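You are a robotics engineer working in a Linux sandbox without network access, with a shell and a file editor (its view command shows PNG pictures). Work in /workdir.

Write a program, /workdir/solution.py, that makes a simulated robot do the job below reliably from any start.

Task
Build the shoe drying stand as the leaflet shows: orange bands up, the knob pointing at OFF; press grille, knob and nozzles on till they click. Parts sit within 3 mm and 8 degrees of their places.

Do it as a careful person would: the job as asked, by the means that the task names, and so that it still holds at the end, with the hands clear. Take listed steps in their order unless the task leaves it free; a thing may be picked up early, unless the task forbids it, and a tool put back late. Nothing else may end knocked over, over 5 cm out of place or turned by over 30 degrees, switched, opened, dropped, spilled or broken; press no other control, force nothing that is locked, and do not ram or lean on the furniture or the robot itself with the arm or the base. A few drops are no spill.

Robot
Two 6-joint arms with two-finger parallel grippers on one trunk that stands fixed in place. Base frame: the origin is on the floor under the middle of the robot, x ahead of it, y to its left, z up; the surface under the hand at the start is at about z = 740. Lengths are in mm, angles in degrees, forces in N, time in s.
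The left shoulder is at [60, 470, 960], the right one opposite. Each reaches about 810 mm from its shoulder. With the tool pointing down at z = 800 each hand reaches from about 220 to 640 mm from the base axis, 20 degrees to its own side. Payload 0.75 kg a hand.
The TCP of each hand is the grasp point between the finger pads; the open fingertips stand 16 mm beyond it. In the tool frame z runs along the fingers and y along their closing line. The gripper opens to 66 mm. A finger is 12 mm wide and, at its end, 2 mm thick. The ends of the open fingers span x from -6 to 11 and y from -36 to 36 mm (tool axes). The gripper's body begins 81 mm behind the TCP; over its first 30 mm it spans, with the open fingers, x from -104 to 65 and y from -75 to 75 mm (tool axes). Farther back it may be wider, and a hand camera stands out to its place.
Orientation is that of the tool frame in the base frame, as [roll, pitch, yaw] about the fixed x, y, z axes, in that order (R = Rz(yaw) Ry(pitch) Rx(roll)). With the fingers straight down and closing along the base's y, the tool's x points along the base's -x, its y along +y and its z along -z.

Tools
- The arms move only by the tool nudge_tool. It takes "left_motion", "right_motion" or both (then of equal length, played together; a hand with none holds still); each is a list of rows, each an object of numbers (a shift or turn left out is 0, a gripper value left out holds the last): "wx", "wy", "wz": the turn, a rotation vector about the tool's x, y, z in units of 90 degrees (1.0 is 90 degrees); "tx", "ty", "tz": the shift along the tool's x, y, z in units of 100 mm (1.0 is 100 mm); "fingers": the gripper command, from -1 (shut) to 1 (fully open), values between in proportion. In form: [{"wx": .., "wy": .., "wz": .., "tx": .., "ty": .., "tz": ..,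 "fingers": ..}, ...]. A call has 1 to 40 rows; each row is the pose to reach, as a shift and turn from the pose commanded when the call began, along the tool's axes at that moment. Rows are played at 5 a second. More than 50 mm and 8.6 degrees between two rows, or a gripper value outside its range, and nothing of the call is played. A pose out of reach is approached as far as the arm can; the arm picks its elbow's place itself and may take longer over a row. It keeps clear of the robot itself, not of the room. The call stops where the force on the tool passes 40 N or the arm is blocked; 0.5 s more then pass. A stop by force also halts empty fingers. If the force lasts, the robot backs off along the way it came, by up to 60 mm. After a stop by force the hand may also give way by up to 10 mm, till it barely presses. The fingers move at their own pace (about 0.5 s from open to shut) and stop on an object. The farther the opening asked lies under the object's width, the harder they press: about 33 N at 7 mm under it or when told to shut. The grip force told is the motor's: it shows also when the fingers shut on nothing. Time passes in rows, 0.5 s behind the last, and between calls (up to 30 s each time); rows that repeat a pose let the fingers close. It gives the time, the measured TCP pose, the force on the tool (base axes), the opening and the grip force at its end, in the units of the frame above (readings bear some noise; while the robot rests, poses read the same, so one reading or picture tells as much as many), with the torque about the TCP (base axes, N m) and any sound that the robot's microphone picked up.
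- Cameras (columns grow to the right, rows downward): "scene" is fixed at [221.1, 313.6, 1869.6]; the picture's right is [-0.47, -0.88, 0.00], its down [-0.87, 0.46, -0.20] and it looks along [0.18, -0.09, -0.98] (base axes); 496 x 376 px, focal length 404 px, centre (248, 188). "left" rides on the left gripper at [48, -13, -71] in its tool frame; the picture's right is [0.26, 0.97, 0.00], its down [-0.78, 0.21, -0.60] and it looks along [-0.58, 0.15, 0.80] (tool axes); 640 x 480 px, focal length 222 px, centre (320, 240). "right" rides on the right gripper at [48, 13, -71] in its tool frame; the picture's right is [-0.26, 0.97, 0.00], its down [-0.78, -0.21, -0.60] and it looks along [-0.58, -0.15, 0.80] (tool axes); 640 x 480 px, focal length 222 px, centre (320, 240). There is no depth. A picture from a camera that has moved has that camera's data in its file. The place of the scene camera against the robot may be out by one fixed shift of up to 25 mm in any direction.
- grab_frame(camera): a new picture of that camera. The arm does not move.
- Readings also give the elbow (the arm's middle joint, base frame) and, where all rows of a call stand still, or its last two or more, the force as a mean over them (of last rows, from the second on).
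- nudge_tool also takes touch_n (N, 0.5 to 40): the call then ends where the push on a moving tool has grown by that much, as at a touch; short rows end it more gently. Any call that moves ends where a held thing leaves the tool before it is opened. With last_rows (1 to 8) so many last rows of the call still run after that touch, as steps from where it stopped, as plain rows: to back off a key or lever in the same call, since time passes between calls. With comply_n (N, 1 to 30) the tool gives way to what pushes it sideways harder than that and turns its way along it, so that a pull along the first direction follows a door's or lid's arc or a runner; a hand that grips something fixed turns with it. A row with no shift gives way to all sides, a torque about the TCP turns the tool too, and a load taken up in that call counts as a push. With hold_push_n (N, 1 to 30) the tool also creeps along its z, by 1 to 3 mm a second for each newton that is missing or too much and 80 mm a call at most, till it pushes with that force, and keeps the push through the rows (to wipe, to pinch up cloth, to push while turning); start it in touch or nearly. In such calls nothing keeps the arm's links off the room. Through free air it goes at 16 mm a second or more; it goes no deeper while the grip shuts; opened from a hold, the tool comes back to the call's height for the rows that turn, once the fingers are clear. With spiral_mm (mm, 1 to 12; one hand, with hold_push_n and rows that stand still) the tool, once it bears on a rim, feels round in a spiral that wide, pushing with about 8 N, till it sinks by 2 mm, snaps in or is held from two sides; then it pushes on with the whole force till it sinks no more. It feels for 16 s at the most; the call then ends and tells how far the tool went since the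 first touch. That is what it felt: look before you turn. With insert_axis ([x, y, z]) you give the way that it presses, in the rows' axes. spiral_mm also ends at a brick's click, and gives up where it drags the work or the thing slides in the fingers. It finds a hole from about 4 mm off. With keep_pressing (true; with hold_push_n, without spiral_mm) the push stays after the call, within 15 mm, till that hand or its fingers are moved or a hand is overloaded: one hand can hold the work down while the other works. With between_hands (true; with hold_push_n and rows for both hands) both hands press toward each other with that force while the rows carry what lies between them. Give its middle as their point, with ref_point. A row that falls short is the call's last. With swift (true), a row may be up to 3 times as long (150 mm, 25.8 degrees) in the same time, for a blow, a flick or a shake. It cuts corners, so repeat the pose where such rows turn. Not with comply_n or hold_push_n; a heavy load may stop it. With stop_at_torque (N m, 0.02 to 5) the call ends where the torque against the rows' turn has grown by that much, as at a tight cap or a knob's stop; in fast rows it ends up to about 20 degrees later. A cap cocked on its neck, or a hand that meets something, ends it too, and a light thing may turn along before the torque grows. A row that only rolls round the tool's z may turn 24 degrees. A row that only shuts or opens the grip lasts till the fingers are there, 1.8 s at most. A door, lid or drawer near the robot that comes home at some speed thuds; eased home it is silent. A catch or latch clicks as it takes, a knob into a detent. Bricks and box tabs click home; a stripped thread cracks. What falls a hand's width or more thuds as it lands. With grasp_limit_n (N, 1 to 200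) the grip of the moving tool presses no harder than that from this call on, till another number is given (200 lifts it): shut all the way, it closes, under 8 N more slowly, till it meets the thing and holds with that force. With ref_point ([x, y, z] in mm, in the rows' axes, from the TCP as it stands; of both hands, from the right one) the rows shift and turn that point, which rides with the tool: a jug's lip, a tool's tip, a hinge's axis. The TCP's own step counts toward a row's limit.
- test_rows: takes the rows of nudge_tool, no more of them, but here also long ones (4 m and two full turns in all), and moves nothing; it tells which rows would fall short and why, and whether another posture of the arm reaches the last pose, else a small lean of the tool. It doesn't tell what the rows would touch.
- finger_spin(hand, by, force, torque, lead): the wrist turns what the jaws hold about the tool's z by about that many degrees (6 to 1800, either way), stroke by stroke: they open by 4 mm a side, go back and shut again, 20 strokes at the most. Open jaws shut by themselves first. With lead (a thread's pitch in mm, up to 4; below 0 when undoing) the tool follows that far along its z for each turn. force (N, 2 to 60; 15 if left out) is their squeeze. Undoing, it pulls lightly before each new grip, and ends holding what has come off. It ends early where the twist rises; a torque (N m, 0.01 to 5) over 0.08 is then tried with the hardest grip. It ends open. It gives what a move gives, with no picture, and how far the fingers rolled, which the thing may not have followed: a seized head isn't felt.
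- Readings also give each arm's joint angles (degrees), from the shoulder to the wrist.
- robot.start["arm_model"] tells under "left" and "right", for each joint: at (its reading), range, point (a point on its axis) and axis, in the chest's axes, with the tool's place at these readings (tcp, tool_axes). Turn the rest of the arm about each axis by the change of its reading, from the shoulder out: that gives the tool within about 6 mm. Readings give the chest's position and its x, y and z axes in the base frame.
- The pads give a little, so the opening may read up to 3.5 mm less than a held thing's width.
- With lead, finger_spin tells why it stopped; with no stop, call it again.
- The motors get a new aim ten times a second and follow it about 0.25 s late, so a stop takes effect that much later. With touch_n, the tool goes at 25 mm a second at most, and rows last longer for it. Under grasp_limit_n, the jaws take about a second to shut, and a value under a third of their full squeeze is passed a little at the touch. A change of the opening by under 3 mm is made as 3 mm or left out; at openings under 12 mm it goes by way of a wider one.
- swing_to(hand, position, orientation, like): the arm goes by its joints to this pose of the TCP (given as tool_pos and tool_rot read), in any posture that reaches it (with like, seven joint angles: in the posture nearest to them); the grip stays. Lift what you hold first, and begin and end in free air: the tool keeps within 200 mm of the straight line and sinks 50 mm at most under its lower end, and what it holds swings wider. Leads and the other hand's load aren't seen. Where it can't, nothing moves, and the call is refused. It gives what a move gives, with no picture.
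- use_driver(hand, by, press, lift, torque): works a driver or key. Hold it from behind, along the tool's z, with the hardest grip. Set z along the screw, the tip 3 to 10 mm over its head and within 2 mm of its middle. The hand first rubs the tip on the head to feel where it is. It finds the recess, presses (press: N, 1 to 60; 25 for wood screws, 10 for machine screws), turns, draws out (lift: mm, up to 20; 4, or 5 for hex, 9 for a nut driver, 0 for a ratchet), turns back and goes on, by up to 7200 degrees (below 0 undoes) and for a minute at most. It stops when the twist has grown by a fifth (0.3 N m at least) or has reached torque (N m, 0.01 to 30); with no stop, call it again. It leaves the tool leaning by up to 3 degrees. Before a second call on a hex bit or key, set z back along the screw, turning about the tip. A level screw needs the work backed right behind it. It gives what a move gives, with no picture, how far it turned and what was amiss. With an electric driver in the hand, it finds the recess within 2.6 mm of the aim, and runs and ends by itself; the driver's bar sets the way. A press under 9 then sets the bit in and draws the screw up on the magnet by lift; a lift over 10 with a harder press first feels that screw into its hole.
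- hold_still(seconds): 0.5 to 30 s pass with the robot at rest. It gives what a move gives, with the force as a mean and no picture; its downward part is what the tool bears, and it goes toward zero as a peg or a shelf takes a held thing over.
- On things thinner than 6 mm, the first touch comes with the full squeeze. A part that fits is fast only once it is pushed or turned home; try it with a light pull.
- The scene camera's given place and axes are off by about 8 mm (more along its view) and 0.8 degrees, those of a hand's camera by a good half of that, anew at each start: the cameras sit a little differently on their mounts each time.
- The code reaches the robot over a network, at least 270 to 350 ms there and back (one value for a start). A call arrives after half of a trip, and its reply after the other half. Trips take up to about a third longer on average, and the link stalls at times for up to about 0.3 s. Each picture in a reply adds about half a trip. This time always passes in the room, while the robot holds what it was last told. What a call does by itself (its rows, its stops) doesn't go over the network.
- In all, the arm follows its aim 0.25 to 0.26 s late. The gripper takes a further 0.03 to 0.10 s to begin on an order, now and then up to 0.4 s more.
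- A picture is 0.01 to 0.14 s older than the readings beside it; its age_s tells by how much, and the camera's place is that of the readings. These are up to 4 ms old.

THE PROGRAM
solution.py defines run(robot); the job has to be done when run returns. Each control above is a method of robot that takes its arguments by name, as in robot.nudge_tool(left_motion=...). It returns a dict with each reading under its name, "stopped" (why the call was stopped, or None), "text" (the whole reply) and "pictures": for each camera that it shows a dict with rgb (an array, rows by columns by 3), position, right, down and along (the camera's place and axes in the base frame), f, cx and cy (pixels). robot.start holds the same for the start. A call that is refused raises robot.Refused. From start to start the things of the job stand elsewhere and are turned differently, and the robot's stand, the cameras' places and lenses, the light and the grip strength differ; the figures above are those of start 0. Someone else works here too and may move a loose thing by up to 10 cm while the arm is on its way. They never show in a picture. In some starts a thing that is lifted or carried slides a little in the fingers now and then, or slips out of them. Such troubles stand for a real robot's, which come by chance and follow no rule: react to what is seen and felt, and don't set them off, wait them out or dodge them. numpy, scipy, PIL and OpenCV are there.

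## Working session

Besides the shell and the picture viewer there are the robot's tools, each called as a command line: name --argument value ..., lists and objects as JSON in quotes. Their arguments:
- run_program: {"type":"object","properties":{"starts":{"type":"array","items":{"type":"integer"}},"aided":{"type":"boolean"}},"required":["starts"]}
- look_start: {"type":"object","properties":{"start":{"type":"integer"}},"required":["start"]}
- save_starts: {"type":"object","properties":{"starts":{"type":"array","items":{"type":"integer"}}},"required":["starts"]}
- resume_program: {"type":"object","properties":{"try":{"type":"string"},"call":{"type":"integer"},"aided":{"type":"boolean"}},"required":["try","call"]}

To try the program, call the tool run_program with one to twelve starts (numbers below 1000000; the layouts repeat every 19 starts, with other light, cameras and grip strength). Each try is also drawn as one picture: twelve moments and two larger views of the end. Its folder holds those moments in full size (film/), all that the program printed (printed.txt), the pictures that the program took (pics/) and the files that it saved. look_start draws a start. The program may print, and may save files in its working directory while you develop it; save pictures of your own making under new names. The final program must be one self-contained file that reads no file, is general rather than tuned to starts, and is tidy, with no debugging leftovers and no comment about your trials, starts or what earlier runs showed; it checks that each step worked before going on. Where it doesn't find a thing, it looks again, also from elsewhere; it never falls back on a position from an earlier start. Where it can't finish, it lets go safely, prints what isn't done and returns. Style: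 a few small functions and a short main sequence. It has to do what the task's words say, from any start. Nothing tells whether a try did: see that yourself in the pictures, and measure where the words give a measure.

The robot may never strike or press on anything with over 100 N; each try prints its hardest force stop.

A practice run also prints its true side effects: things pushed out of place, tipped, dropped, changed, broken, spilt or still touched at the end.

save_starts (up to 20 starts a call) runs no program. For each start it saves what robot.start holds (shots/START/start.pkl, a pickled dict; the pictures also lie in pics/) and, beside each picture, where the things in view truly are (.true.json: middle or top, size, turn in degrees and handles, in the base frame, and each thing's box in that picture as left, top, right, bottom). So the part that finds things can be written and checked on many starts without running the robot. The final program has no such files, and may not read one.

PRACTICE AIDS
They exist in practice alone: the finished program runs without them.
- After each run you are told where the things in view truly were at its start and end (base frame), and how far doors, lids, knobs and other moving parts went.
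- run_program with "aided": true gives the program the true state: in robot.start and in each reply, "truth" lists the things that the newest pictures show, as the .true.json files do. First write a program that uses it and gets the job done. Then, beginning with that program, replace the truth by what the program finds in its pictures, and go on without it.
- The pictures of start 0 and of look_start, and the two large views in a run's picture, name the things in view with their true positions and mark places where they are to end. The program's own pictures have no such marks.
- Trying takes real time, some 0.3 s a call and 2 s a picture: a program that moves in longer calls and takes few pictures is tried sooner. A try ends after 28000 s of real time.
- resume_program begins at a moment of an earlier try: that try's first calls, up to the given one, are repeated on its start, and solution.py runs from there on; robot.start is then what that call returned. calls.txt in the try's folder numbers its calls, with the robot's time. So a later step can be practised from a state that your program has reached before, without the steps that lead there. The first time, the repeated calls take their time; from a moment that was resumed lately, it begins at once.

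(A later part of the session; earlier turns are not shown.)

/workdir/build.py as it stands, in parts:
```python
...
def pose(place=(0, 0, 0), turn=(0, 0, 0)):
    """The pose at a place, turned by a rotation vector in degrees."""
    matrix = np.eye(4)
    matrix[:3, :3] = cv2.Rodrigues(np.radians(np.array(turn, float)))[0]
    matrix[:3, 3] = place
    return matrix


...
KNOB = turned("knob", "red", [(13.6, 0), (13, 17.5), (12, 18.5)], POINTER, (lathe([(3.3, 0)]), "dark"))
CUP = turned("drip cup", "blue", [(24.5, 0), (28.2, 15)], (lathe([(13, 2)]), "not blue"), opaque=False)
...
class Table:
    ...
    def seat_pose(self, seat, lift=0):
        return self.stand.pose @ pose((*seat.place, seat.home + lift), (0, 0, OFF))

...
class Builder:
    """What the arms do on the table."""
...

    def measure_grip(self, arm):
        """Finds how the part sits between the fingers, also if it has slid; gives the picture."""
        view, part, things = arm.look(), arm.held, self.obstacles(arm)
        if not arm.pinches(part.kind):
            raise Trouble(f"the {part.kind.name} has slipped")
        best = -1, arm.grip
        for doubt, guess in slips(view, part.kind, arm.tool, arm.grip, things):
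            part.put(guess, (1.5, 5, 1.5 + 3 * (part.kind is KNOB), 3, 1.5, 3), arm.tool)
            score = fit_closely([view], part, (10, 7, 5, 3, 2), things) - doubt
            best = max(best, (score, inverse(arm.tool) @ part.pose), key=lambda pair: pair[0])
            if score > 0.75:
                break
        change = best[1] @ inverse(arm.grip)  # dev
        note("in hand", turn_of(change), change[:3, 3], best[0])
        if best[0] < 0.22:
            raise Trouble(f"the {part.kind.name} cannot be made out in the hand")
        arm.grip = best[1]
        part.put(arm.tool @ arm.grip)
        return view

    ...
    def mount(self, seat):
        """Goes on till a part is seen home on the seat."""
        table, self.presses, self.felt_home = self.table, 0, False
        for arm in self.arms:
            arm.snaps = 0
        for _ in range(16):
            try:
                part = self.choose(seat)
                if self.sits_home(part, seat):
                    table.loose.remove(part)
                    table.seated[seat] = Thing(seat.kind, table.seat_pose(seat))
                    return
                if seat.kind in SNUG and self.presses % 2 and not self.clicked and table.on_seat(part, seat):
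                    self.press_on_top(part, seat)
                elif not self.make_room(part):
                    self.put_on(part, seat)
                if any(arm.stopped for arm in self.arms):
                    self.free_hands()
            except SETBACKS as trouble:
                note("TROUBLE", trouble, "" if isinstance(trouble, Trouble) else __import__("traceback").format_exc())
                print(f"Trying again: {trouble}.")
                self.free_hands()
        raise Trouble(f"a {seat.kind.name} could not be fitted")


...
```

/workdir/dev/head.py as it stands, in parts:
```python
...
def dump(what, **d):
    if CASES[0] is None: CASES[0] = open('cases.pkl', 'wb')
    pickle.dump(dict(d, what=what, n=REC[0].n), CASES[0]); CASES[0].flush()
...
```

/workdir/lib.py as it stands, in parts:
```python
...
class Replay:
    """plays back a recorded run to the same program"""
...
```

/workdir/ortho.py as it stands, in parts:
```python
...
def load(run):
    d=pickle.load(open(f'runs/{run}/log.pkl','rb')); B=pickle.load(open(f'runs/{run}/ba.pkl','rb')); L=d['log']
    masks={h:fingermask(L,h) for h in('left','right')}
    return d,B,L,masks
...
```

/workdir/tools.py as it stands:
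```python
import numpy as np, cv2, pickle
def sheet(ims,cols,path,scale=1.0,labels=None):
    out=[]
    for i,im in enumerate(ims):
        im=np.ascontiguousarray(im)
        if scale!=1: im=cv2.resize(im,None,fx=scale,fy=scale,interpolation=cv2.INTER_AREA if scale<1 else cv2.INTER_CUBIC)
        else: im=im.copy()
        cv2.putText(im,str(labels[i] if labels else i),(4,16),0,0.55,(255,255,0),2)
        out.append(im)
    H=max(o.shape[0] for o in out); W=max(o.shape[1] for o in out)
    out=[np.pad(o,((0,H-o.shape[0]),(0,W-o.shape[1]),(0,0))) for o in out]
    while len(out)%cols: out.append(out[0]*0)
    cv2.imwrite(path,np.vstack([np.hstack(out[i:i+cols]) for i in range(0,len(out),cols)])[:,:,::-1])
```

```bash
cd /workdir; cat runs/035_start117/pics/004_*.json 2>/dev/null | head -c 700; echo; ls runs/035_start117/pics/*.png | xargs -n1 basename | tr '\n' ' ' | head -c 2500; echo; sed -n 50,130p runs/035_start117/calls.txt | awk '{printf "%s:%s:%s ", $1,$2,substr($4,1,5)}'; cat lib.py | head -80
```

```text
000_left.png 000_right.png 000_scene.png 005_left.png 007_left.png 010_left.png 013_left.png 016_left.png 019_left.png 021_left.png 024_left.png 026_left.png 029_left.png 032_left.png 034_left.png 039_right.png 042_right.png 045_right.png 048_right.png 050_right.png 053_right.png 055_right.png 058_right.png 060_right.png 063_right.png 067_left.png 070_left.png 074_left.png 085_left.png 088_left.png 090_left.png 096_left.png 108_left.png 111_left.png 113_left.png 119_left.png 123_left.png 130_left.png 133_left.png 135_left.png 139_left.png 149_left.png 152_left.png 154_left.png 158_left.png 168_left.png 172_left.png 174_left.png 181_left.png 193_left.png 196_right.png 198_right.png 206_left.png 208_left.png 211_left.png 213_left.png 215_left.png 217_left.png 219_left.png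 222_left.png 224_left.png 226_left.png 228_left.png 230_left.png 234_right.png 236_right.png 238_right.png 240_right.png 242_right.png 245_right.png 247_right.png 249_right.png 251_right.png 253_right.png 256_right.png 258_right.png 265_right.png 269_right.png 273_left.png 275_left.png 279_left.png 289_left.png 291_left.png 293_left.png 297_left.png 307_left.png 309_left.png 311_left.png 316_left.png 326_left.png 328_left.png 330_left.png 334_left.png 344_left.png 346_left.png 348_left.png 353_left.png 362_left.png 365_left.png 367_left.png 372_left.png 381_left.png 383_left.png 385_left.png 390_left.png 399_left.png 402_left.png 404_left.png 409_left.png 418_left.png 421_right.png 423_right.png 427_right.png 432_right.png 436_left.png 438_left.png 443_left.png 453_left.png 456_left.png 458_left.png 465_left.png 477_left.png 479_left.png 481_left.png 487_left.png 501_left.png 503_left.png 505_left.png 510_left.png 521_left.png 524_left.png 526_left.png 533_left.png 537_left.png 539_left.png 541_left.png 545_left.png 557_left.png 
50:166.8:grab_ 51:169.1:nudge 52:169.4:grab_ 53:171.6:nudge 54:172.9:nudge 55:176.8:nudge 56:177.2:grab_ 57:179.7:nudge 58:181.9:nudge 59:184.9:nudge 60:186.0:nudge 61:188.5:nudge 62:189.9:nudge 63:191.1:nudge 64:193.1:nudge 65:193.5:grab_ 66:204.2:nudge 67:204.6:grab_ 68:206.8:nudge 69:207.2:grab_ 70:209.4:nudge 71:210.6:nudge 72:212.5:nudge 73:216.5:nudge 74:216.8:grab_ 75:219.4:nudge 76:221.9:nudge 77:225.1:nudge 78:226.2:nudge 79:228.6:nudge 80:230.0:nudge 81:232.4:nudge 82:233.9:nudge 83:235.1:nudge 84:237.1:nudge 85:237.4:grab_ 86:245.0:nudge 87:245.4:grab_ 88:247.6:nudge 89:248.0:grab_ 90:250.2:nudge 91:251.5:nudge 92:260.5:nudge 93:263.5:nudge 94:263.9:grab_ 95:266.6:nudge 96:269.3:nudge 97:274.0:nudge 98:274.3:grab_ 99:275.8:nudge 100:278.3:nudge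 101:279.9:nudge 102:281.1:nudge 103:283.1:nudge 104:283.4:grab_ 105:292.7:nudge 106:293.0:grab_ 107:295.3:nudge 108:295.6:grab_ 109:297.8:nudge 110:299.6:nudge 111:305.3:nudge 112:305.7:grab_ 113:307.9:nudge 114:310.2:nudge 115:313.3:nudge 116:315.6:nudge 117:318.0:nudge 118:319.5:nudge 119:320.7:nudge 120:322.8:nudge 121:323.1:grab_ 122:329.2:nudge 123:329.5:grab_ 124:331.8:nudge 125:332.1:grab_ 126:334.3:nudge 127:336.0:nudge 128:340.3:nudge 129:340.6:grab_ 130:343.6:nudge import os; os.environ['OMP_NUM_THREADS']='1'; os.environ['OPENBLAS_NUM_THREADS']='1'
import glob,pickle,json,time,sys
open('/workdir/build.py','w').write(''.join(open(f).read() for f in sorted(glob.glob('/workdir/%s/*.py'%os.environ.get('SRC','src')))))
from build import *
from tools import sheet
cv2.setNumThreads(1)
np.set_printoptions(linewidth=220,suppress=True,precision=2)
KINDS={'drip cup':CUP,'short air tube':SHORT_TUBE,'long air tube':LONG_TUBE,'cedar insert':CEDAR,'air filter':FILTER,'air nozzle':NOZZLE,'drying stand base':STAND}
def survey_views(k):
    d=pickle.load(open(glob.glob('/workdir/runs/00[78]_start%d/log.pkl'%k)[0],'rb'))
    rigs={'left':ArmModel(d['start'],'left'),'right':ArmModel(d['start'],'right')}
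    return rigs,[View(l['pic'],rigs[l['hand']],66) for l in d['log'][1:]]
def truth(k):
    out={}
    for f in glob.glob('/workdir/shots/%d/pics/000_*.true.json'%k):
        for t in json.load(open(f))['things']:
            kind=KINDS[t['name']]; c=np.array(t['centre'],float)
            if kind is NOZZLE: P=pose((c[0],c[1],TABLE+20.5),(0,0,t['yaw']))@pose(turn=(0,90,0))@pose(-kind.middle)
            else: P=pose((c[0],c[1],TABLE),(0,0,t['yaw']))
            out[tuple(c)]=Thing(kind,P)
    return list(out.values())
def draw(view,things,s=1.0,edges=False,crop=None):
    im=cv2.resize(np.clip(view.rgb,0,255).astype(np.uint8),None,fx=s,fy=s,interpolation=cv2.INTER_CUBIC)
    pt=lambda U:(((U+.5)*s-.5)*16).astype(np.int32)
    cs=cv2.findContours(view.clear,cv2.RETR_LIST,cv2.CHAIN_APPROX_SIMPLE)[0]
    cv2.polylines(im,[pt(c) for c in cs],True,(255,0,255),1,cv2.LINE_AA,4)
    for t in things:
        if edges:
            S=sight(view,t,2,things)
            if S:
                for u in pt(S.pixels): cv2.circle(im,tuple(map(int,u)),14,(255,0,0),-1,cv2.LINE_AA,4)
        for P,c in t.kind.patches:
            U,z=view.project(carry(t.pose,P))
            if (z>15).sum()>3: cv2.polylines(im,[cv2.convexHull(pt(U[z>15]))],True,(0,255,0),1,cv2.LINE_AA,4)
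    if crop: im=im[int(crop[1]*s):int(crop[3]*s),int(crop[0]*s):int(crop[2]*s)]
    return im
ALLK={k.name:k for k in (CUP,CEDAR,FILTER,KNOB,GRILLE,SHORT_TUBE,LONG_TUBE,NOZZLE,STAND,LEAFLET)}
class FakeRobot:
    def __init__(self,k): self.start=pickle.load(open(f'/workdir/shots/{k}/start.pkl','rb'))
def world(k):
    w=pickle.load(open(f'/workdir/worlds/{k}.pkl','rb')); r=FakeRobot(k); arms=[Arm(r,h) for h in('left','right')]
    for a in arms: a.model.correct(w['cal'][a.side])
    return arms,[Thing(ALLK[n],P) for n,P in w['things']]
def load_rec(path):
    f=open(glob.glob('/workdir/runs/%s*/rec.pkl'%path)[0],'rb'); start=pickle.load(f); calls=[]
    while True:
        try: calls.append(pickle.load(f))
        except Exception: break
    return start,calls
def rec_views(path,k,cal=None):
    """views by call number (1-based) with the world's calibration"""
    start,calls=load_rec(path); arms,T=world(k); models={a.side:a.model for a in arms}; gap={'left':66,'right':66}; V={}
    for i,(n,kw,r) in enumerate(calls,1):
        for h in gap:
            if h+'_finger_gap' in r: gap[h]=r[h+'_finger_gap']
        if n=='grab_frame' and kw['camera']!='scene': h=kw['camera']; V[i]=View(r['pictures'][h],models[h],gap[h])
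    return V,T,calls,arms
def zoom(view,point,mm,things=(),px=420,marks=()):
    u,z=view.project(point); r=mm*view.focal/z; s=px/(2*r)
    M=np.array([[s,0,px/2-s*u[0]],[0,s,px/2-s*u[1]]]); im=cv2.warpAffine(np.clip(view.rgb,0,255).astype(np.uint8),M,(px,px),flags=cv2.INTER_CUBIC)
    pt=lambda U:((U@M[:,:2].T+M[:,2])*16).astype(np.int32)
    for t in things:
        for P,c in t.kind.patches:
            U,z=view.project(carry(t.pose,P))
            if (z>15).sum()>3: cv2.polylines(im,[cv2.convexHull(pt(U[z>15]))],True,(0,255,0),1,cv2.LINE_AA,4)
    for P in marks: cv2.polylines(im,[pt(view.project(P)[0])],True,(0,255,255),1,cv2.LINE_AA,4)
    return im
class Replay:
    """plays back a recorded run to the same program"""
    def __init__(self,path):
        self.start,self.calls=load_rec(path); self.n=0; self.Refused=RuntimeError; self.t=0
    def __getattr__(self,name):
        def call(**kw):
            if name!='grab_frame' and self.calls[self.n][0]=='grab_frame': return self.calls[self.n-1][2]
            while name=='grab_frame' and self.calls[self.n][0]!=name: self.n+=1
            n,k,r=self.calls[self.n]; self.n+=1; self.t=r.get('t',self.t); return r
        return call
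import build as _b
_b.note=note=lambda *a: None
def states(run):
```

```bash
cd /workdir && cat src/h_bench.py src/f_hand.py
```

```text
# ---------------------------------------------------------------- the table

class Seat(NamedTuple):
    """A part's place on the base: the height of its foot where it first meets the rim, and when it is home."""
    kind: Kind
    place: tuple
    mouth: float
    home: float


TUBES, TUBE_FOOT = (SHORT_TUBE, SHORT_TUBE, LONG_TUBE, LONG_TUBE), DECK + 4
TUBE_TOPS = [(place, TUBE_FOOT + kind.height) for place, kind in zip(SPIGOTS, TUBES)]
SEATS = [Seat(FILTER, WELL, 54, DECK), Seat(GRILLE, WELL, 54, DECK), Seat(KNOB, SHAFT, 58, DECK + 1),
         *(Seat(CUP, place, SPIGOT_TOP, DECK) for place in SPIGOTS),
         *(Seat(kind, place, SPIGOT_TOP, TUBE_FOOT) for place, kind in zip(SPIGOTS, TUBES)),
         *(Seat(CEDAR, place, top, top - 15.3) for place, top in TUBE_TOPS),
         *(Seat(NOZZLE, place, top, top - 17.5) for place, top in TUBE_TOPS)]
OFF = -90  # the way from the shaft to the word OFF, in the base's own frame
PLAINEST_FIRST = (CUP, LONG_TUBE, FILTER, KNOB, CEDAR, NOZZLE, SHORT_TUBE, GRILLE)
# Where each hand looks from: x, y, z, heading, lean and roll.
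OUTLOOKS = {"left": ((310, 640, 980, 30, 0, 40), (330, 700, 990, 20, 0, 0), (470, 750, 980, -30, 20, 140),
                     (520, 640, 980, 10, 15, -75), (400, 480, 970, 0, -10, 60), (490, 380, 980, -30, 25, -110),
                     (540, 400, 980, -10, 10, -140), (300, 330, 990, -60, 15, -20), (440, 230, 950, 10, 20, 10),
                     (380, 60, 990, -50, 0, -50), (480, 300, 950, -70, 20, 30), (540, 130, 970, -35, 30, 140)),
            "right": ((300, -290, 990, 20, 0, 0), (330, -230, 980, -40, 25, -140), (520, -230, 980, 25, 15, 70),
                      (400, -90, 970, 45, -10, -70), (530, -70, 980, 40, 25, -140), (490, -20, 950, 20, 30, -30),
                      (440, 80, 970, 55, 35, 10), (290, 30, 990, 65, 15, 70), (380, 20, 970, 80, 20, 150),
                      (450, -150, 950, 70, 20, 30))}


class Table:
    """What is known of the things on the table."""

    def __init__(self, views):
        self.stand = calibrate(views)
        self.leaflet, self.loose, self.seated = find_leaflet(views, self.stand), [], {}
        self.blanks, self.stale = [], False  # where a close look found nothing; whether all must be looked over again
        self.search_all(views)
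        x, y, _ = np.transpose([thing.middle for thing in self.things(self.leaflet)])
        edge = find_edge(views, x.min() + 20)
        self.spots = grid((edge + 60, x.max()), (y.min() + 20, y.max() - 20), 30, 0).reshape(-1, 3)  # to put parts down
        self.stand_home = self.stand.middle

    def things(self, *but):
        return [thing for thing in (self.stand, self.leaflet, *self.loose, *self.seated.values()) if thing not in but]

    def parts(self, kind):
        return [part for part in self.loose if part.kind is kind]

    def open_seats(self, kind):
        return [seat for seat in SEATS if seat.kind is kind and seat not in self.seated]

    def missing(self, kind):
        return len(self.open_seats(kind)) - len(self.parts(kind))

    def seat_pose(self, seat, lift=0):
        return self.stand.pose @ pose((*seat.place, seat.home + lift), (0, 0, OFF))

    def built_before(self, kind):
        """The parts as they will sit on the base when the last one of this kind is due."""
        return [Thing(seat.kind, self.seat_pose(seat)) for seat in SEATS[:SEATS.index(self.open_seats(kind)[-1])]]

    def off_seat(self, part, seat):
        """How far a part is from sitting home: aside and up in mm, and turned in degrees."""
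        local = inverse(self.seat_pose(seat)) @ part.pose
        x, y, z = carry(local, part.kind.middle) - part.kind.middle
        return math.hypot(x, y), z, np.linalg.norm(turn_of(local)) if part.kind is KNOB else angle(local[:3, 2], UP)

    def at_seat(self, seat):
        """The loose part, if any, that is on the seat or on the base right beside it."""
        return next((part for part in self.parts(seat.kind) if self.off_seat(part, seat)[0] < 40), None)

    def on_seat(self, part, seat):
        aside, up, turn = self.off_seat(part, seat)
        return aside < 5 and up < seat.mouth - seat.home - 3 and turn < 15

    def doubt(self, part):
        """Far from the base, or where a close look found nothing, a candidate is less likely to be real."""
        far = max(math.dist(part.middle, self.stand.middle) - 520, 0)
        return far / 500 + 0.2 * sum(math.dist(part.middle, place) < 25 for place in self.blanks)

    def search(self, views, kind, ways, floors):
        if self.missing(kind):
            known = self.things()
            found = [(score - 0.05 * (way != ways[0]), part) for way in ways for floor in floors
                     for score, part in candidates(views, kind, way, known, floor)]
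            self.loose += choose_best(found, self.missing(kind), known, self.doubt)
            note("search", kind.name, np.array(sorted((s for s, _ in found), reverse=True)[:7]), self.missing(kind))

    def search_all(self, views):
        """Searches for the missing parts, resting as they are laid out."""
        for kind in PLAINEST_FIRST:
            self.search(views, kind, ["lying" if kind is NOZZLE else "upright"], [0])

    def find_on_seat(self, views, seat):
        """Counts a part as there if the views show it on this seat, whether it is home or not."""
        parts = [Thing(seat.kind, self.seat_pose(seat, lift)) for lift in np.arange(0, seat.mouth - seat.home + 3, 4)]
        for part in parts:
            part.put(part.pose, (2, 2, 5, 2, 2, 2))
        scores = [fit_closely(views, part, (4, 3, 2), self.things()) - 0.02 * i for i, part in enumerate(parts)]
        note("on seat", np.array(scores), np.array(self.off_seat(parts[np.argmax(scores)], seat)))
        if max(scores) > (0.47 if seat.kind is GRILLE else 0.25):  # the bare well looks much like the grille
            self.loose.append(parts[np.argmax(scores)])

    def find_crooked(self, views, seat):
        """Counts a part as there if the views show it tilted on the rim of this seat."""
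        kind, rim = seat.kind, self.seat_pose(seat, seat.mouth - seat.home)
        guesses = [rim @ pose(kind.middle + UP * lift, tilt * spin(way)[:3, 0]) @ pose(-kind.middle)
                   for lift in (-6, 2, 10) for tilt in (14, 28, 45) for way in range(0, 360, 40)]
        score, part = settle(views, kind, guesses, self.things(), (10, 10, 10, 5, 5, 5), 10)
        note("crooked", score, np.array(self.off_seat(part, seat)))
        if score > 0.5:
            self.loose.append(part)

    def refit_stand(self, views, seat, reaches=(8, 6, 4, 2)):
        """Fits the base, with all that sits on it, to the views; what is at the seat counts threefold."""
        parts = [part for part in (self.stand, *self.seated.values()) if part.kind is not NOZZLE]
        patches = [(carry(inverse(self.stand.pose) @ part.pose, points), colour)
                   for part in parts for points, colour in part.kind.patches]
        patches += 2 * [patch for patch in patches if math.dist(patch[0].mean(0)[:2], seat.place) < 10]
        whole = Thing(Kind("stand", patches, [BOX]), self.stand.pose)
        spread = np.multiply((0, 0, 0.7, 2, 2, 0), (reaches[0] / 8) ** 2)
        whole.put(whole.pose, spread, self.stand.pose @ pose((*seat.place, 0)))
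        fit(views, [whole], reaches, self.things())
        self.stand.put(whole.pose)
        for seat, part in self.seated.items():
            part.put(self.seat_pose(seat))
        note("stand", whole.error[2:5], support(views, whole, self.things()))

    def take_stock(self, views, seat):
        """Finds the base again, keeps the loose parts that are still where they were, and searches for the others."""
        found = max(find_stand(views), key=lambda stand: stand.pose[:3, 0] @ self.stand.pose[:3, 0])
        note("base again", support(views, found), support(views, self.stand), (found.pose - self.stand.pose)[:2, 3])
        if support(views, found) > support(views, self.stand) + 0.1:
            self.stand.put(found.pose)
        self.refit_stand(views, seat, (15, 10, 6, 4, 2))
        self.stale = False
        self.loose = [part for part in self.loose
                      if support(nearest(views, part.middle, 5), part, self.things()) > FOUND - 0.1]
        near = nearest(views, self.seat_pose(seat)[:3, 3], 6)
        if self.missing(seat.kind) and not self.at_seat(seat):
            self.find_on_seat(near, seat)
        for kind in PLAINEST_FIRST:
            self.search(views, kind, ["upright", "lying", "upside down"], [0, DECK])
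        if self.missing(seat.kind) and not self.at_seat(seat):
            self.find_crooked(near, seat)
        for part in self.loose:
            if part.kind in HOLLOW:
                tell_ends(nearest(views, part.middle, 6), part, self.things(part))

# ---------------------------------------------------------------- moving an arm

OPEN = 66
STIFFNESS = np.array([1.2, 5.9, 5.0, 1.0, 1.3, 0.3])  # N m for a degree
REST = {"left": shifted(pointing(35, 0), (320, 660, 1060)), "right": shifted(pointing(0, 0), (330, -470, 1060))}


def numbers(values):
    return [float(value) for value in values]


def row_for(step, **more):
    """The row of nudge_tool for a step in the tool frame."""
    return dict(zip(("wx", "wy", "wz", "tx", "ty", "tz"), numbers([*turn_of(step) / 90, *step[:3, 3] / 100])), **more)


def gripper_value(gap):
    return float(np.clip(gap / 33 - 1, -1, 1))


class Arm:
    """One arm. Its soft joints are commanded ahead of their goals by their sag and their friction."""

    def __init__(self, robot, side):
        self.robot, self.side, self.model = robot, side, ArmModel(robot.start, side)
        self.reply, self.command, self.slack = robot.start, None, np.zeros(6)
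        self.held, self.grip, self.snaps, self.stopped, self.failures = None, None, 0, False, []

    @property
    def joints(self):
        return solve_joints(self.model.shoulder, tool_reading(self.reply, self.side))

    @property
    def tool(self):
        return self.model.frames(self.joints)[-1]

    @property
    def gap(self):
        return self.reply[self.side + "_finger_gap"]

    def pinches(self, kind):
        return abs(self.gap + 2.2 - 2 * kind.radius) < 3.5

    def call(self, control, **arguments):
        try:
            reply = control(**arguments)
        except self.robot.Refused as refusal:
            raise Trouble(f"the robot refused: {refusal}")
        heard = str(reply.get("heard"))
        self.snaps += heard.count("snap") - heard.count("pop")  # a catch snaps shut and pops open
        return reply

    def look(self):
        return View(self.call(self.robot.grab_frame, camera=self.side)["pictures"][self.side], self.model, self.gap)

    def nudge(self, rows):
        signs = ["out of reach"] + ["leant on something"] * ("leant" not in self.reply["text"])  # it may draw away
        self.reply = self.call(self.robot.nudge_tool, **{self.side + "_motion": rows})
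        if why := self.reply["stopped"] or next((sign for sign in signs if sign in self.reply["text"]), None):
            self.command, self.stopped = tool_reading(self.reply, self.side), True
            raise Trouble(f"the {self.side} arm was stopped: {why}")

    def swing(self, tool):
        """Goes by the joints to a pose as the readings give it, so that the command is known; for free air only."""
        turn = Rotation.from_matrix(tool[:3, :3]).as_euler("xyz", degrees=True)
        self.reply = self.call(self.robot.swing_to, hand=self.side, position=numbers(tool[:3, 3]),
                               orientation=numbers(turn))
        self.command, self.slack, self.stopped = tool, np.zeros(6), False

    def servo(self, joints):
        """The sag and the friction of each joint in this posture, in degrees."""
        shoulder = self.model.shoulder
        _, _, elbow, _, wrist, _, tool = (frame[:3, 3] - shoulder[:3, 3] for frame in chain(shoulder, joints))
        outward = spin(joints[0])[:3, 0]
        load = (0.96 * elbow + 0.9 * wrist + 0.5 * tool) @ outward * 0.0098
        sag = np.array([0, 0.18 - 0.15 * load, -0.44, 0, -0.04, 0])
        return sag, np.array([0.15, 0.58 + 0.03 * load, 0.42, 0.26, 0.22, 0.24])

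    def play(self, aims, **more):
        """Commands these joint angles, one row each."""
        ends = [self.command, *(chain(self.model.shoulder, joints)[-1] for joints in np.clip(aims, *self.model.ranges))]
        tools = [tool for leg in zip(ends, ends[1:]) for tool in between(*leg, 48, 8.3)[1:]]
        for first in range(0, len(tools), 40):
            self.nudge([row_for(inverse(self.command) @ tool, **more) for tool in tools[first:first + 40]])
            self.command = tools[first:first + 40][-1]

    def follow(self, path, speed=1.0, **more):
        """Moves along a path of joint angles, easing in and out."""
        tools = np.array([chain(self.model.shoulder, joints)[-1] for joints in path])
        lengths = [max(math.dist(a[:3, 3], b[:3, 3]) / 32, np.linalg.norm(turn_of(inverse(a) @ b)) / 6.5) / speed + 1e-6
                   for a, b in zip(tools, tools[1:])]
        ends = np.r_[0, np.cumsum(np.maximum(lengths, abs(np.diff(path, axis=0)).max(1) / 9))]
        steps = [0.5]
        while sum(steps) < ends[-1]:
            count = len(steps) + 1
            steps = [min(1, 0.3 * (i + 1), 0.2 * (count - i)) for i in range(count)]
        marks = np.r_[0, np.cumsum(steps)] * ends[-1] / sum(steps)
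        goals, aims = np.array([np.interp(marks, ends, column) for column in path.T]).T, []
        for before, goal in zip(goals, goals[1:]):
            sag, friction = self.servo(goal)
            self.slack = np.clip(self.slack + np.clip((goal - before) / 0.08, -1.2, 1.2), -1, 1)
            aims.append(goal + sag + self.slack * friction)
        self.play(aims, **more)

    def glide(self, *tools, speed=0.5, **more):
        """Moves straight from pose to pose."""
        path = np.concatenate([straight(self.model, *leg) for leg in zip((self.tool, *tools), tools)])
        if np.isnan(path).any():
            raise Trouble("out of reach")
        self.follow(path, speed, **more)

    def home_in(self, tool, tolerance, tries):
        """Corrects what the joints fell short or ran over."""
        goal = self.model.joints_for(tool)
        for _ in range(tries):
            if math.dist(tool[:3, 3], self.tool[:3, 3]) < tolerance:
                break
            short = goal - self.joints
            short *= abs(short) > (0.04, 0.06, 0.08, 0.25, 0.2, 0.5)
            slack = np.where(short, np.sign(short), self.slack)
            friction = 0.85 * (slack - self.slack) * self.servo(goal)[1]
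            aim = solve_joints(self.model.shoulder, self.command) + short + friction
            self.slack = slack
            self.play([aim, aim])

    def press(self, force):
        """Pushes straight down with this force and lets up again."""
        joints, (sag, friction) = self.joints, self.servo(self.joints)
        *frames, tool = self.model.frames(joints)
        levers = np.array([np.cross(tool[:3, 3] - frame[:3, 3], frame[:3, :3] @ axis)[2] / 1000
                           for frame, axis in zip(frames, JOINT_AXES)])
        push = force * levers / STIFFNESS + friction * np.clip(levers / 0.1, -1, 1)
        self.play([joints + sag + share * push for share in (0.3, 0.5, 0.7, 0.85, 1, 1, 1, 1)])
        self.play([self.joints + sag + share * push for share in (0.6, 0.3, 0)])
        self.slack = np.zeros(6)

    def set_fingers(self, gap):
        self.nudge([{"fingers": gripper_value(gap)}])
```

```bash
cd /workdir && cat runs/035_start117/pics/111_left.json | tr -d '\n ' | head -c 600; echo; cat > t90.py <<'E'
from lib import *
from PIL import Image
run=sys.argv[1]; seat=np.array(list(map(float,sys.argv[2].split(','))))
ims=[]
for n in sys.argv[3:]:
    f=glob.glob(f'runs/{run}/pics/{int(n):03d}_*.png')[0]; j=json.load(open(f[:-4]+'.json')); rgb=np.array(Image.open(f).convert('RGB'))
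    hsv=cv2.cvtColor(rgb.astype(np.float32),cv2.COLOR_RGB2HSV); red=((hsv[...,1]>0.48)&(hsv[...,2]>30)&(abs(hsv[...,0]-183)>171)).astype(np.uint8)
    red=cv2.morphologyEx(red,cv2.MORPH_CLOSE,np.ones((7,7)))
    nl,lab,st,cen=cv2.connectedComponentsWithStats(red)
    if nl<2: print(n,'none'); continue
    i=1+np.argmax(st[1:,4]); u=cen[i]; r=max(st[i,2],st[i,3])*1.6+10; px=400; s=px/(2*r)
    M=np.array([[s,0,px/2-s*u[0]],[0,s,px/2-s*u[1]]]); im=cv2.warpAffine(rgb,M,(px,px),flags=cv2.INTER_CUBIC)
    cv2.putText(im,n,(5,20),0,0.7,(0,255,0),2); ims.append(im)
while len(ims)%4: ims.append(ims[0]*0)
Image.fromarray(np.vstack([np.hstack(ims[i:i+4]) for i in range(0,len(ims),4)])).save('/tmp/k.png')
E
python t90.py 035_start117 523,187,805 108 111 113 119 123 130 133 135 139 149 158 168
```

```text
{"position":[504.8,36.8,914.9],"right":[-0.9653,-0.2517,0.0699],"down":[-0.2257,0.9381,0.2627],"along":[-0.1316,0.2378,-0.9624],"f":222.2,"cx":320.0,"cy":240.0,"age_s":0.118}
133 none
135 none
```

View /tmp/k.png

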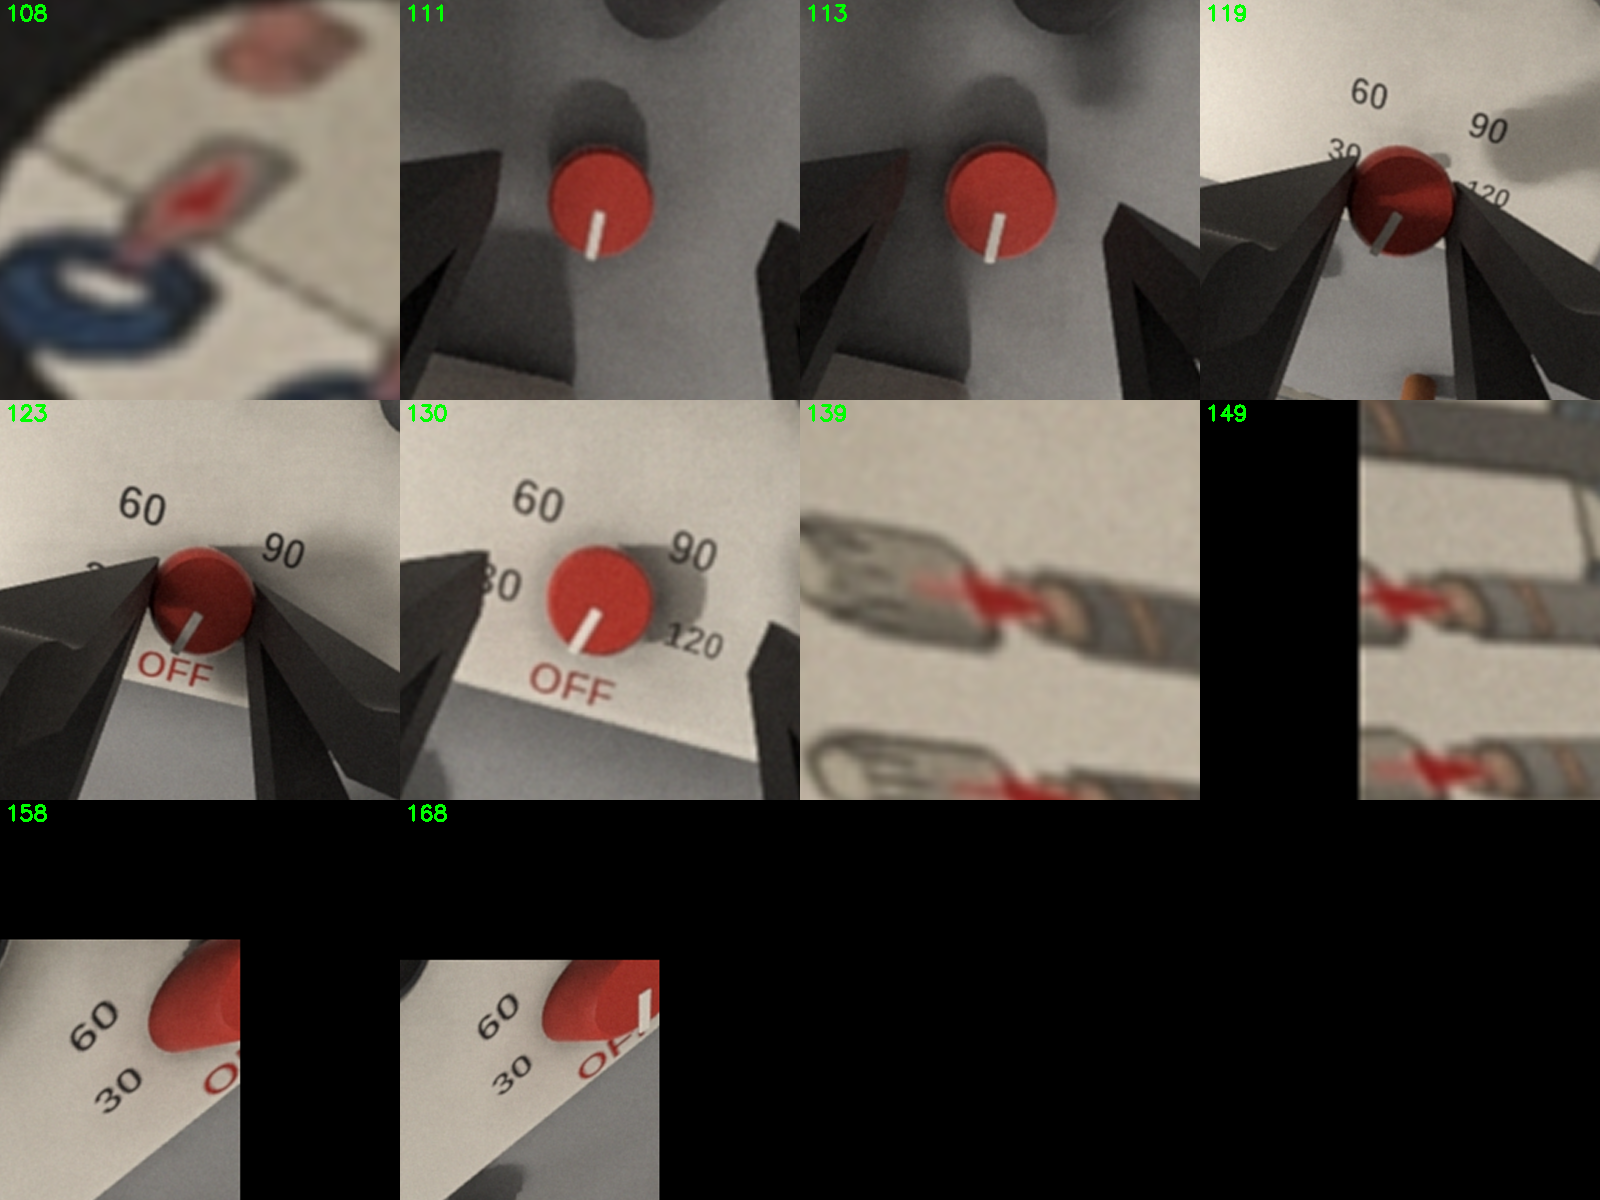

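save_starts --starts '[108,109,110,112,113,114,115,116,117,118,119,120]'

```text
shots/108: start.pkl, pics/000_scene.true.json, pics/000_right.true.json, pics/000_left.true.json
shots/109: start.pkl, pics/000_scene.true.json, pics/000_right.true.json, pics/000_left.true.json
shots/110: start.pkl, pics/000_scene.true.json, pics/000_right.true.json, pics/000_left.true.json
shots/112: start.pkl, pics/000_scene.true.json, pics/000_right.true.json, pics/000_left.true.json
shots/113: start.pkl, pics/000_scene.true.json, pics/000_right.true.json, pics/000_left.true.json
shots/114: start.pkl, pics/000_scene.true.json, pics/000_right.true.json, pics/000_left.true.json
shots/115: start.pkl, pics/000_scene.true.json, pics/000_right.true.json, pics/000_left.true.json
shots/116: start.pkl, pics/000_scene.true.json, pics/000_right.true.json, pics/000_left.true.json
shots/117: start.pkl, pics/000_scene.true.json, pics/000_right.true.json, pics/000_left.true.json
shots/118: start.pkl, pics/000_scene.true.json, pics/000_right.true.json, pics/000_left.true.json
shots/119: start.pkl, pics/000_scene.true.json, pics/000_right.true.json, pics/000_left.true.json
shots/120: start.pkl, pics/000_scene.true.json, pics/000_right.true.json, pics/000_left.true.json
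```

```bash
cd /workdir && sed -n 80,120p lib.py; cat src/g_plan.py | sed -n 1,130p; grep -c "knob off by" runs/03[0-4]_*/log.txt | awk -F: '{print $2}' | sort | uniq -c; grep -h "knob off by" runs/03[0-4]_*/log.txt | awk '{printf "%s ", $NF}'
```

```text
def states(run):
    d=pickle.load(open('/tmp/st_%s.pkl'%run,'rb')); start,calls=load_rec(run); M={s:ArmModel(start,s) for s in d['cal']}
    for s in M: M[s].correct(d['cal'][s])
    def view(n,gap=66):
        nm,kw,r=calls[n-1]; return View(r['pictures'][kw['camera']],M[kw['camera']],gap)
    d['survey']=[view(i+1) for i,c in enumerate(calls[:39]) if c[0]=='grab_frame']; d['view']=view; d['calls']=calls
    return d
def surveyed(run):
    """calibration + things after the first survey of a run (cached); views by call number"""
    start,calls=load_rec(run); f='/workdir/worlds/cal_%s.pkl'%run
    M={s:ArmModel(start,s) for s in ('left','right')}; gap={'left':66,'right':66}; G={}
    for i,(n,kw,r) in enumerate(calls,1):
        for h in gap:
            if h+'_finger_gap' in r: gap[h]=r[h+'_finger_gap']
        if n=='grab_frame': G[i]=gap[kw['camera']]
    def view(n):
        nm,kw,r=calls[n-1]; return View(r['pictures'][kw['camera']],M[kw['camera']],G[n])
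    first=sorted(G)[:18 if run<"021" else 22]
    if not os.path.exists(f):
        t=Table([view(n) for n in first]); pickle.dump(dict(cal={s:M[s].error for s in M},things=[(x.kind.name,x.pose) for x in t.things()]),open(f,'wb'))
        M={s:ArmModel(start,s) for s in ('left','right')}
    d=pickle.load(open(f,'rb'))
    for s in M: M[s].correct(d['cal'][s])
    class R: pass
    r=R(); r.view=view; r.models=M; r.things=[Thing(ALLK[n],P) for n,P in d['things']]; r.shots=sorted(G); r.first=first; r.calls=calls; r.start=start
    return r
def hand_cases(runs,kinds=None):
    for run in runs:
        r=surveyed(run)
        for c in pickle.load(open('/workdir/worlds/hand_%s.pkl'%run,'rb')):
            if kinds and ALLK[c['kind']] not in kinds: continue
            c=dict(c,run=run,view=r.view(c['n']),K=ALLK[c['kind']],T=[Thing(ALLK[n],P) for n,P in c['things']],model=r.models[c['side']]); yield c
def zoom2(view,part,others,mm,px=300,reach=3):
    p=part.middle; im=zoom(view,p,mm,[part],px=px)
    u,z=view.project(p); r=mm*view.focal/z; s=px/(2*r); pt=lambda U:(((U-u)*s+px/2)*16).astype(np.int32)
    cs=cv2.findContours(view.clear,cv2.RETR_LIST,cv2.CHAIN_APPROX_NONE)[0]
    cv2.polylines(im,[pt(c[:,0].astype(float)) for c in cs],True,(255,0,255),1,cv2.LINE_AA,4)
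    S=sight(view,part,reach,others)
    if S:
        for q in pt(S.pixels): cv2.circle(im,tuple(map(int,q)),22,(255,255,0),-1,cv2.LINE_AA,4)
    return im

# ---------------------------------------------------------------- planning a move

LEANS, ROLLS, TURNS = (0, 12, 21, *range(27, 51, 3), 51, 57, *range(63, 145, 9), 160, 180), (0, 180), range(0, 360, 10)
# Where the pads take a part: how high on it, how far the fingertips reach past that point, and at what cost.
HOLDS = {FILTER: ((14, 6, 0), (16, 4, 1), (16.5, 2, 4)), GRILLE: ((15, 9, 0), (19, 5, 1), (21, 2, 4), (9, 5, 4)),
         KNOB: ((12, 7, 0), (15, 4, 1), (16, 2, 4), (7, 5, 4)), CUP: ((13.5, 8, 0), (14, 4, 1), (9, 2, 4)),
         CEDAR: ((24, 6, 0), (26, 4, 1), (15, 6, 2)),
         SHORT_TUBE: ((62, 15, 0), (78, 7, 1)), LONG_TUBE: ((100, 15, 0), (122, 7, 1)),
         NOZZLE: ((23, 13, 0), (30, 5, 1), (12, 5, 1.5), (24, 2, 3))}
HOVER = 70


@lru_cache
def grasps(kind):
    """Tool poses in the part's frame, by hold, lean, roll and turn about the part's axis."""
    ways = np.array([[[pointing(turn, lean, roll) for turn in TURNS] for roll in ROLLS] for lean in LEANS])
    return np.array([shifted(ways, UP * height) @ pose((-1.5, 0, depth - 16)) for height, depth, _ in HOLDS[kind]])


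def opening(kind):
    return min(OPEN, 2 * kind.radius + 16)


def tool_costs(arms, tools, gap, things):
    """The cost of working at each tool pose, for each arm; without things, their nearness is left out."""
    low, high = (np.array([strain(arm.model.joints_for(drawn_back(tools, lift))) for arm in arms])
                 for lift in (0, HOVER))
    costs = np.maximum(low, 0.7 * high) + 1.5 * (1 + tools[:, 2, 2]) + 15 * tools[:, 2, 1] ** 2
    if things is not None:
        usable = np.isfinite(costs).any(0)
        room = np.minimum(hand_clearance(tools[usable], gap, things),
                          [forearm_clearance(arm.model, tools[usable], things) for arm in arms])
        nearness = 6 * np.maximum(1 - room / 14, 0) ** 2 + 3 * np.maximum(3 - room, 0)
        costs[:, usable] += np.where(room > -3, nearness, np.inf)
    return costs


def hold_costs(arms, kind, where, things=None, firmness=1.0):
    """The cost of each grasp of a part at this pose, for each arm; those like one that has failed cost more."""
    tools = where @ grasps(kind)
    usable = (tools[..., 2, 2] < 0.05) & (abs(tools[..., 2, 1]) < 0.7)
    costs = np.full((len(arms), *usable.shape), np.inf)
    costs[:, usable] = tool_costs(arms, tools[usable], opening(kind), things)
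    for side, arm in enumerate(arms):
        for tool in arm.failures:
            costs[side] += 3 * np.exp(-(((tools - tool) * (1.6, 1.6, 1.6, 0.02)) ** 2).sum((-1, -2)))
    return costs + firmness * np.array(HOLDS[kind])[:, 2, None, None, None]


def best_turn(arm, where, things, turns=range(-180, 180, 10)):
    """The pose for the held part, turned about the upright as far as the way that it sits in the hand asks for."""
    kind = arm.held.kind
    middle = where @ pose(kind.middle)
    poses = np.array([nudged(middle, np.r_[0, 0, turn, 0, 0, 0]) @ pose(-kind.middle) for turn in turns])
    costs = tool_costs([arm], poses @ inverse(arm.grip), opening(kind), things)[0] + np.minimum(0.1 * np.abs(turns), 3)
    note("best turn", turns[costs.argmin()], costs.min())
    if np.isinf(costs.min()):
        raise Trouble(f"the {kind.name} is held badly")
    return poses[costs.argmin()]


def best_carry(picks, drops, keyed):
    """The cheapest pair of grasps that hold the part alike, if keyed in their turn too: its cost and both indices."""
    costs = picks + (drops if keyed else drops.min(-1, keepdims=True))
    pick = np.unravel_index(costs.argmin(), costs.shape)
    return costs[pick], pick, pick if keyed else (*pick[:-1], drops[pick[:-1]].argmin())


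class Move(NamedTuple):
    arm: Arm
    part: Thing
    grasp: np.ndarray
    goal: np.ndarray
    final: bool
    cost: float


def plan(arms, part, seat, things, spots, direct=True):
    """The next move of a part: onto its seat if one arm may and can do that well, else to a spot from where one can."""
    kind, keyed = part.kind, part.kind is KNOB and not part.tumbled
    picks, seats = hold_costs(arms, kind, part.pose, things), hold_costs(arms, kind, seat, things, 2.5)
    options = [(*best_carry(picks, seats + (0 if direct and not part.tumbled else np.inf), keyed), seat)]

    def by_way_of(where, obstacles):
        stops = hold_costs(arms, kind, where, obstacles)
        cost, pick, drop = best_carry(picks, stops, keyed)
        return cost + best_carry(stops, seats, keyed)[0] + 1.5 + 12 * Thing(kind, where).tumbled, pick, drop, where

    if options[0][0] > picks.min() + seats.min() + 2:
        shoulders = [arms[costs.reshape(2, -1).min(1).argmin()].model.shoulder[:3, 3] for costs in (picks, seats)]
        room = np.min([thing.distance(spots + 20 * UP) for thing in things], axis=0) - kind.size
        merit = np.minimum(room, 60) - np.maximum(np.linalg.norm(spots[:, None] - shoulders, axis=2).max(1), 520) / 2
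        ways = ["lying"] if kind is NOZZLE else ["upright", "lying"] if part.tumbled else ["upright"]
        stops = [pose(spots[i], (0, 0, yaw)) @ resting(kind, way) for i in np.argsort(-merit + 1000 * (room < 12))[:14]
                 if room[i] >= 12 for way in ways for yaw in (range(0, 360, 30) if way == "lying" or keyed else [0])]
        for hope, *_, where in sorted((by_way_of(where, None) for where in stops), key=lambda option: option[0])[:40]:
            if hope > min(option[0] for option in options) - 0.4:
                break
            options.append(by_way_of(where, things))
    cost, pick, drop, where = min(options, key=lambda option: option[0])
    grasp = grasps(kind)[pick[1:]]
    return Move(arms[pick[0]], part, grasp, where @ grasps(kind)[drop[1:]] @ inverse(grasp), where is seat, cost)


def blockers(arms, part, fixed, others):
    """The other parts that lie in the way of the part's best grasp, if no grasp among them is nearly as good."""
    bare = hold_costs(arms, part.kind, part.pose, fixed)
    if hold_costs(arms, part.kind, part.pose, fixed + others).min() <= bare.min() + 6:
        return []
    points, radii = hand_points(round(opening(part.kind)))
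    points = carry(part.pose @ grasps(part.kind)[np.unravel_index(bare.argmin(), bare.shape)[1:]], points)
    return [other for other in others if (other.distance(points) - radii).min() < 10]


def walled_in(arms, part, fixed, built):
    """Whether a part will be much harder to take once these parts have been built onto the base."""
    later = hold_costs(arms, part.kind, part.pose, fixed + built).min()
    return later > 5 and later > hold_costs(arms, part.kind, part.pose, fixed).min() + 2


def touching(stand, things):
    return [thing for thing in things if stand.distance(carry(thing.pose, thing.kind.corners)).min() < 15]


def better_stand(arms, stand, home, leaflet, parts):
    """The base at a place close to its home where it does not shut a part in; None if it may stay."""
    def trouble(place, part):
        return min(hold_costs(arms, part.kind, part.pose, [place, leaflet]).min(), 30)

     48 1
      9 2
      1 3
0.24 -0.67 -1.03 0.57 -0.64 -0.12 -2.14 0.07 0.50 -0.54 1.46 0.35 0.64 -0.04 -0.38 -0.19 1.17 0.10 0.42 -0.50 -0.08 -0.83 -1.75 0.18 0.89 1.44 6.05 -0.43 1.34 -0.79 0.10 -1.19 -0.41 -1.25 0.48 -0.74 -0.97 1.13 0.52 0.21 0.31 -1.50 1.14 -0.28 -0.59 0.01 1.74 -0.47 -0.37 0.58 0.09 0.01 -0.71 2.06 0.73 0.41 -0.79 -2.49 0.32 1.84 -0.53 -0.33 1.80 -0.12 -1.99 0.39 0.57 0.30 -0.50 
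```

```bash
cd /workdir && mkdir -p knobs && cat > t91.py <<'E'
from lib import *
import build as B
class Done(BaseException): pass
old=B.fit_pointer; oldm=B.Builder.mount
for run in sys.argv[1:]:
    cases=[]; rp=Replay(run)
    def spy(views,knob):
        before=knob.pose.copy(); old(views,knob)
        st=[f.name for f in __import__('traceback').extract_stack()]
        cases.append(dict(run=run,n=rp.n,who=[s for s in st if s in('pick','measure_grip','find_on_seat')][-1],before=before,after=knob.pose.copy(),
            views=[dict(rgb=np.clip(v.rgb,0,255).round().astype(np.uint8),camera=v.camera,focal=v.focal,centre=v.centre,clear=v.clear) for v in views][:1]))
    def mount(self,seat):
        if seat.kind is CUP: raise Done
        oldm(self,seat)
        if seat.kind is KNOB: cases.append(dict(run=run,who='seat',pose=self.table.seat_pose(seat)))
    B.fit_pointer=spy; B.Builder.mount=mount
    try: B.run(rp)
    except Done: pass
    except Exception as e: print(run,'EXC',repr(e))
    pickle.dump(cases,open(f'knobs/{run}.pkl','wb')); print(run,len(cases),rp.n,flush=True)
E
R=($(ls runs | grep -E '^03[34]_')); (python t91.py ${R[@]:0:12} > /tmp/a.txt 2>&1 &) ; sleep 3; time python t91.py ${R[@]:12} > /tmp/b.txt 2>&1; sleep 20; cat /tmp/a.txt /tmp/b.txt | cut -c1-150
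```

```text
Still running in the background as job /tmp/bash_jobs.1000/975fdf6024e7 (pid 14082).
```

```bash
cd /workdir && sleep 30; cat /tmp/a.txt /tmp/b.txt | cut -c1-150; pgrep -f t91.py
```

```text
Trying again: the nozzle is not where it was.
Trying again: the filter is not where it was.
033_start85 EXC KeyError('left')
033_start85 0 88
Trying again: the cedar insert is not where it was.
Trying again: the filter is not where it was.
033_start86 EXC KeyError('right')
033_start86 0 114
Trying again: the grille is not where it was.
033_start87 53 171
033_start89 101 123
033_start90 78 121
033_start91 9 105
Trying again: the nozzle is not where it was.
Trying again: the filter is not where it was.
033_start92 EXC KeyError('right')
033_start92 0 115
033_start93 76 106
033_start94 53 108
Trying again: the filter is not where it was.
033_start95 53 157
033_start96 78 120
033_start97 53 106
034_start100 53 102
034_start101 99 110
034_start102 53 106
034_start103 126 151
034_start104 101 134
034_start105 76 120
034_start106 53 114
Trying again: the left arm was stopped: stopped in row 2 (left hand): the arm was blocked; the commanded pose is now the measured one.
034_start107 101 216
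034_start111 76 120
034_start86 53 119
034_start98 53 109
034_start99 76 114
```

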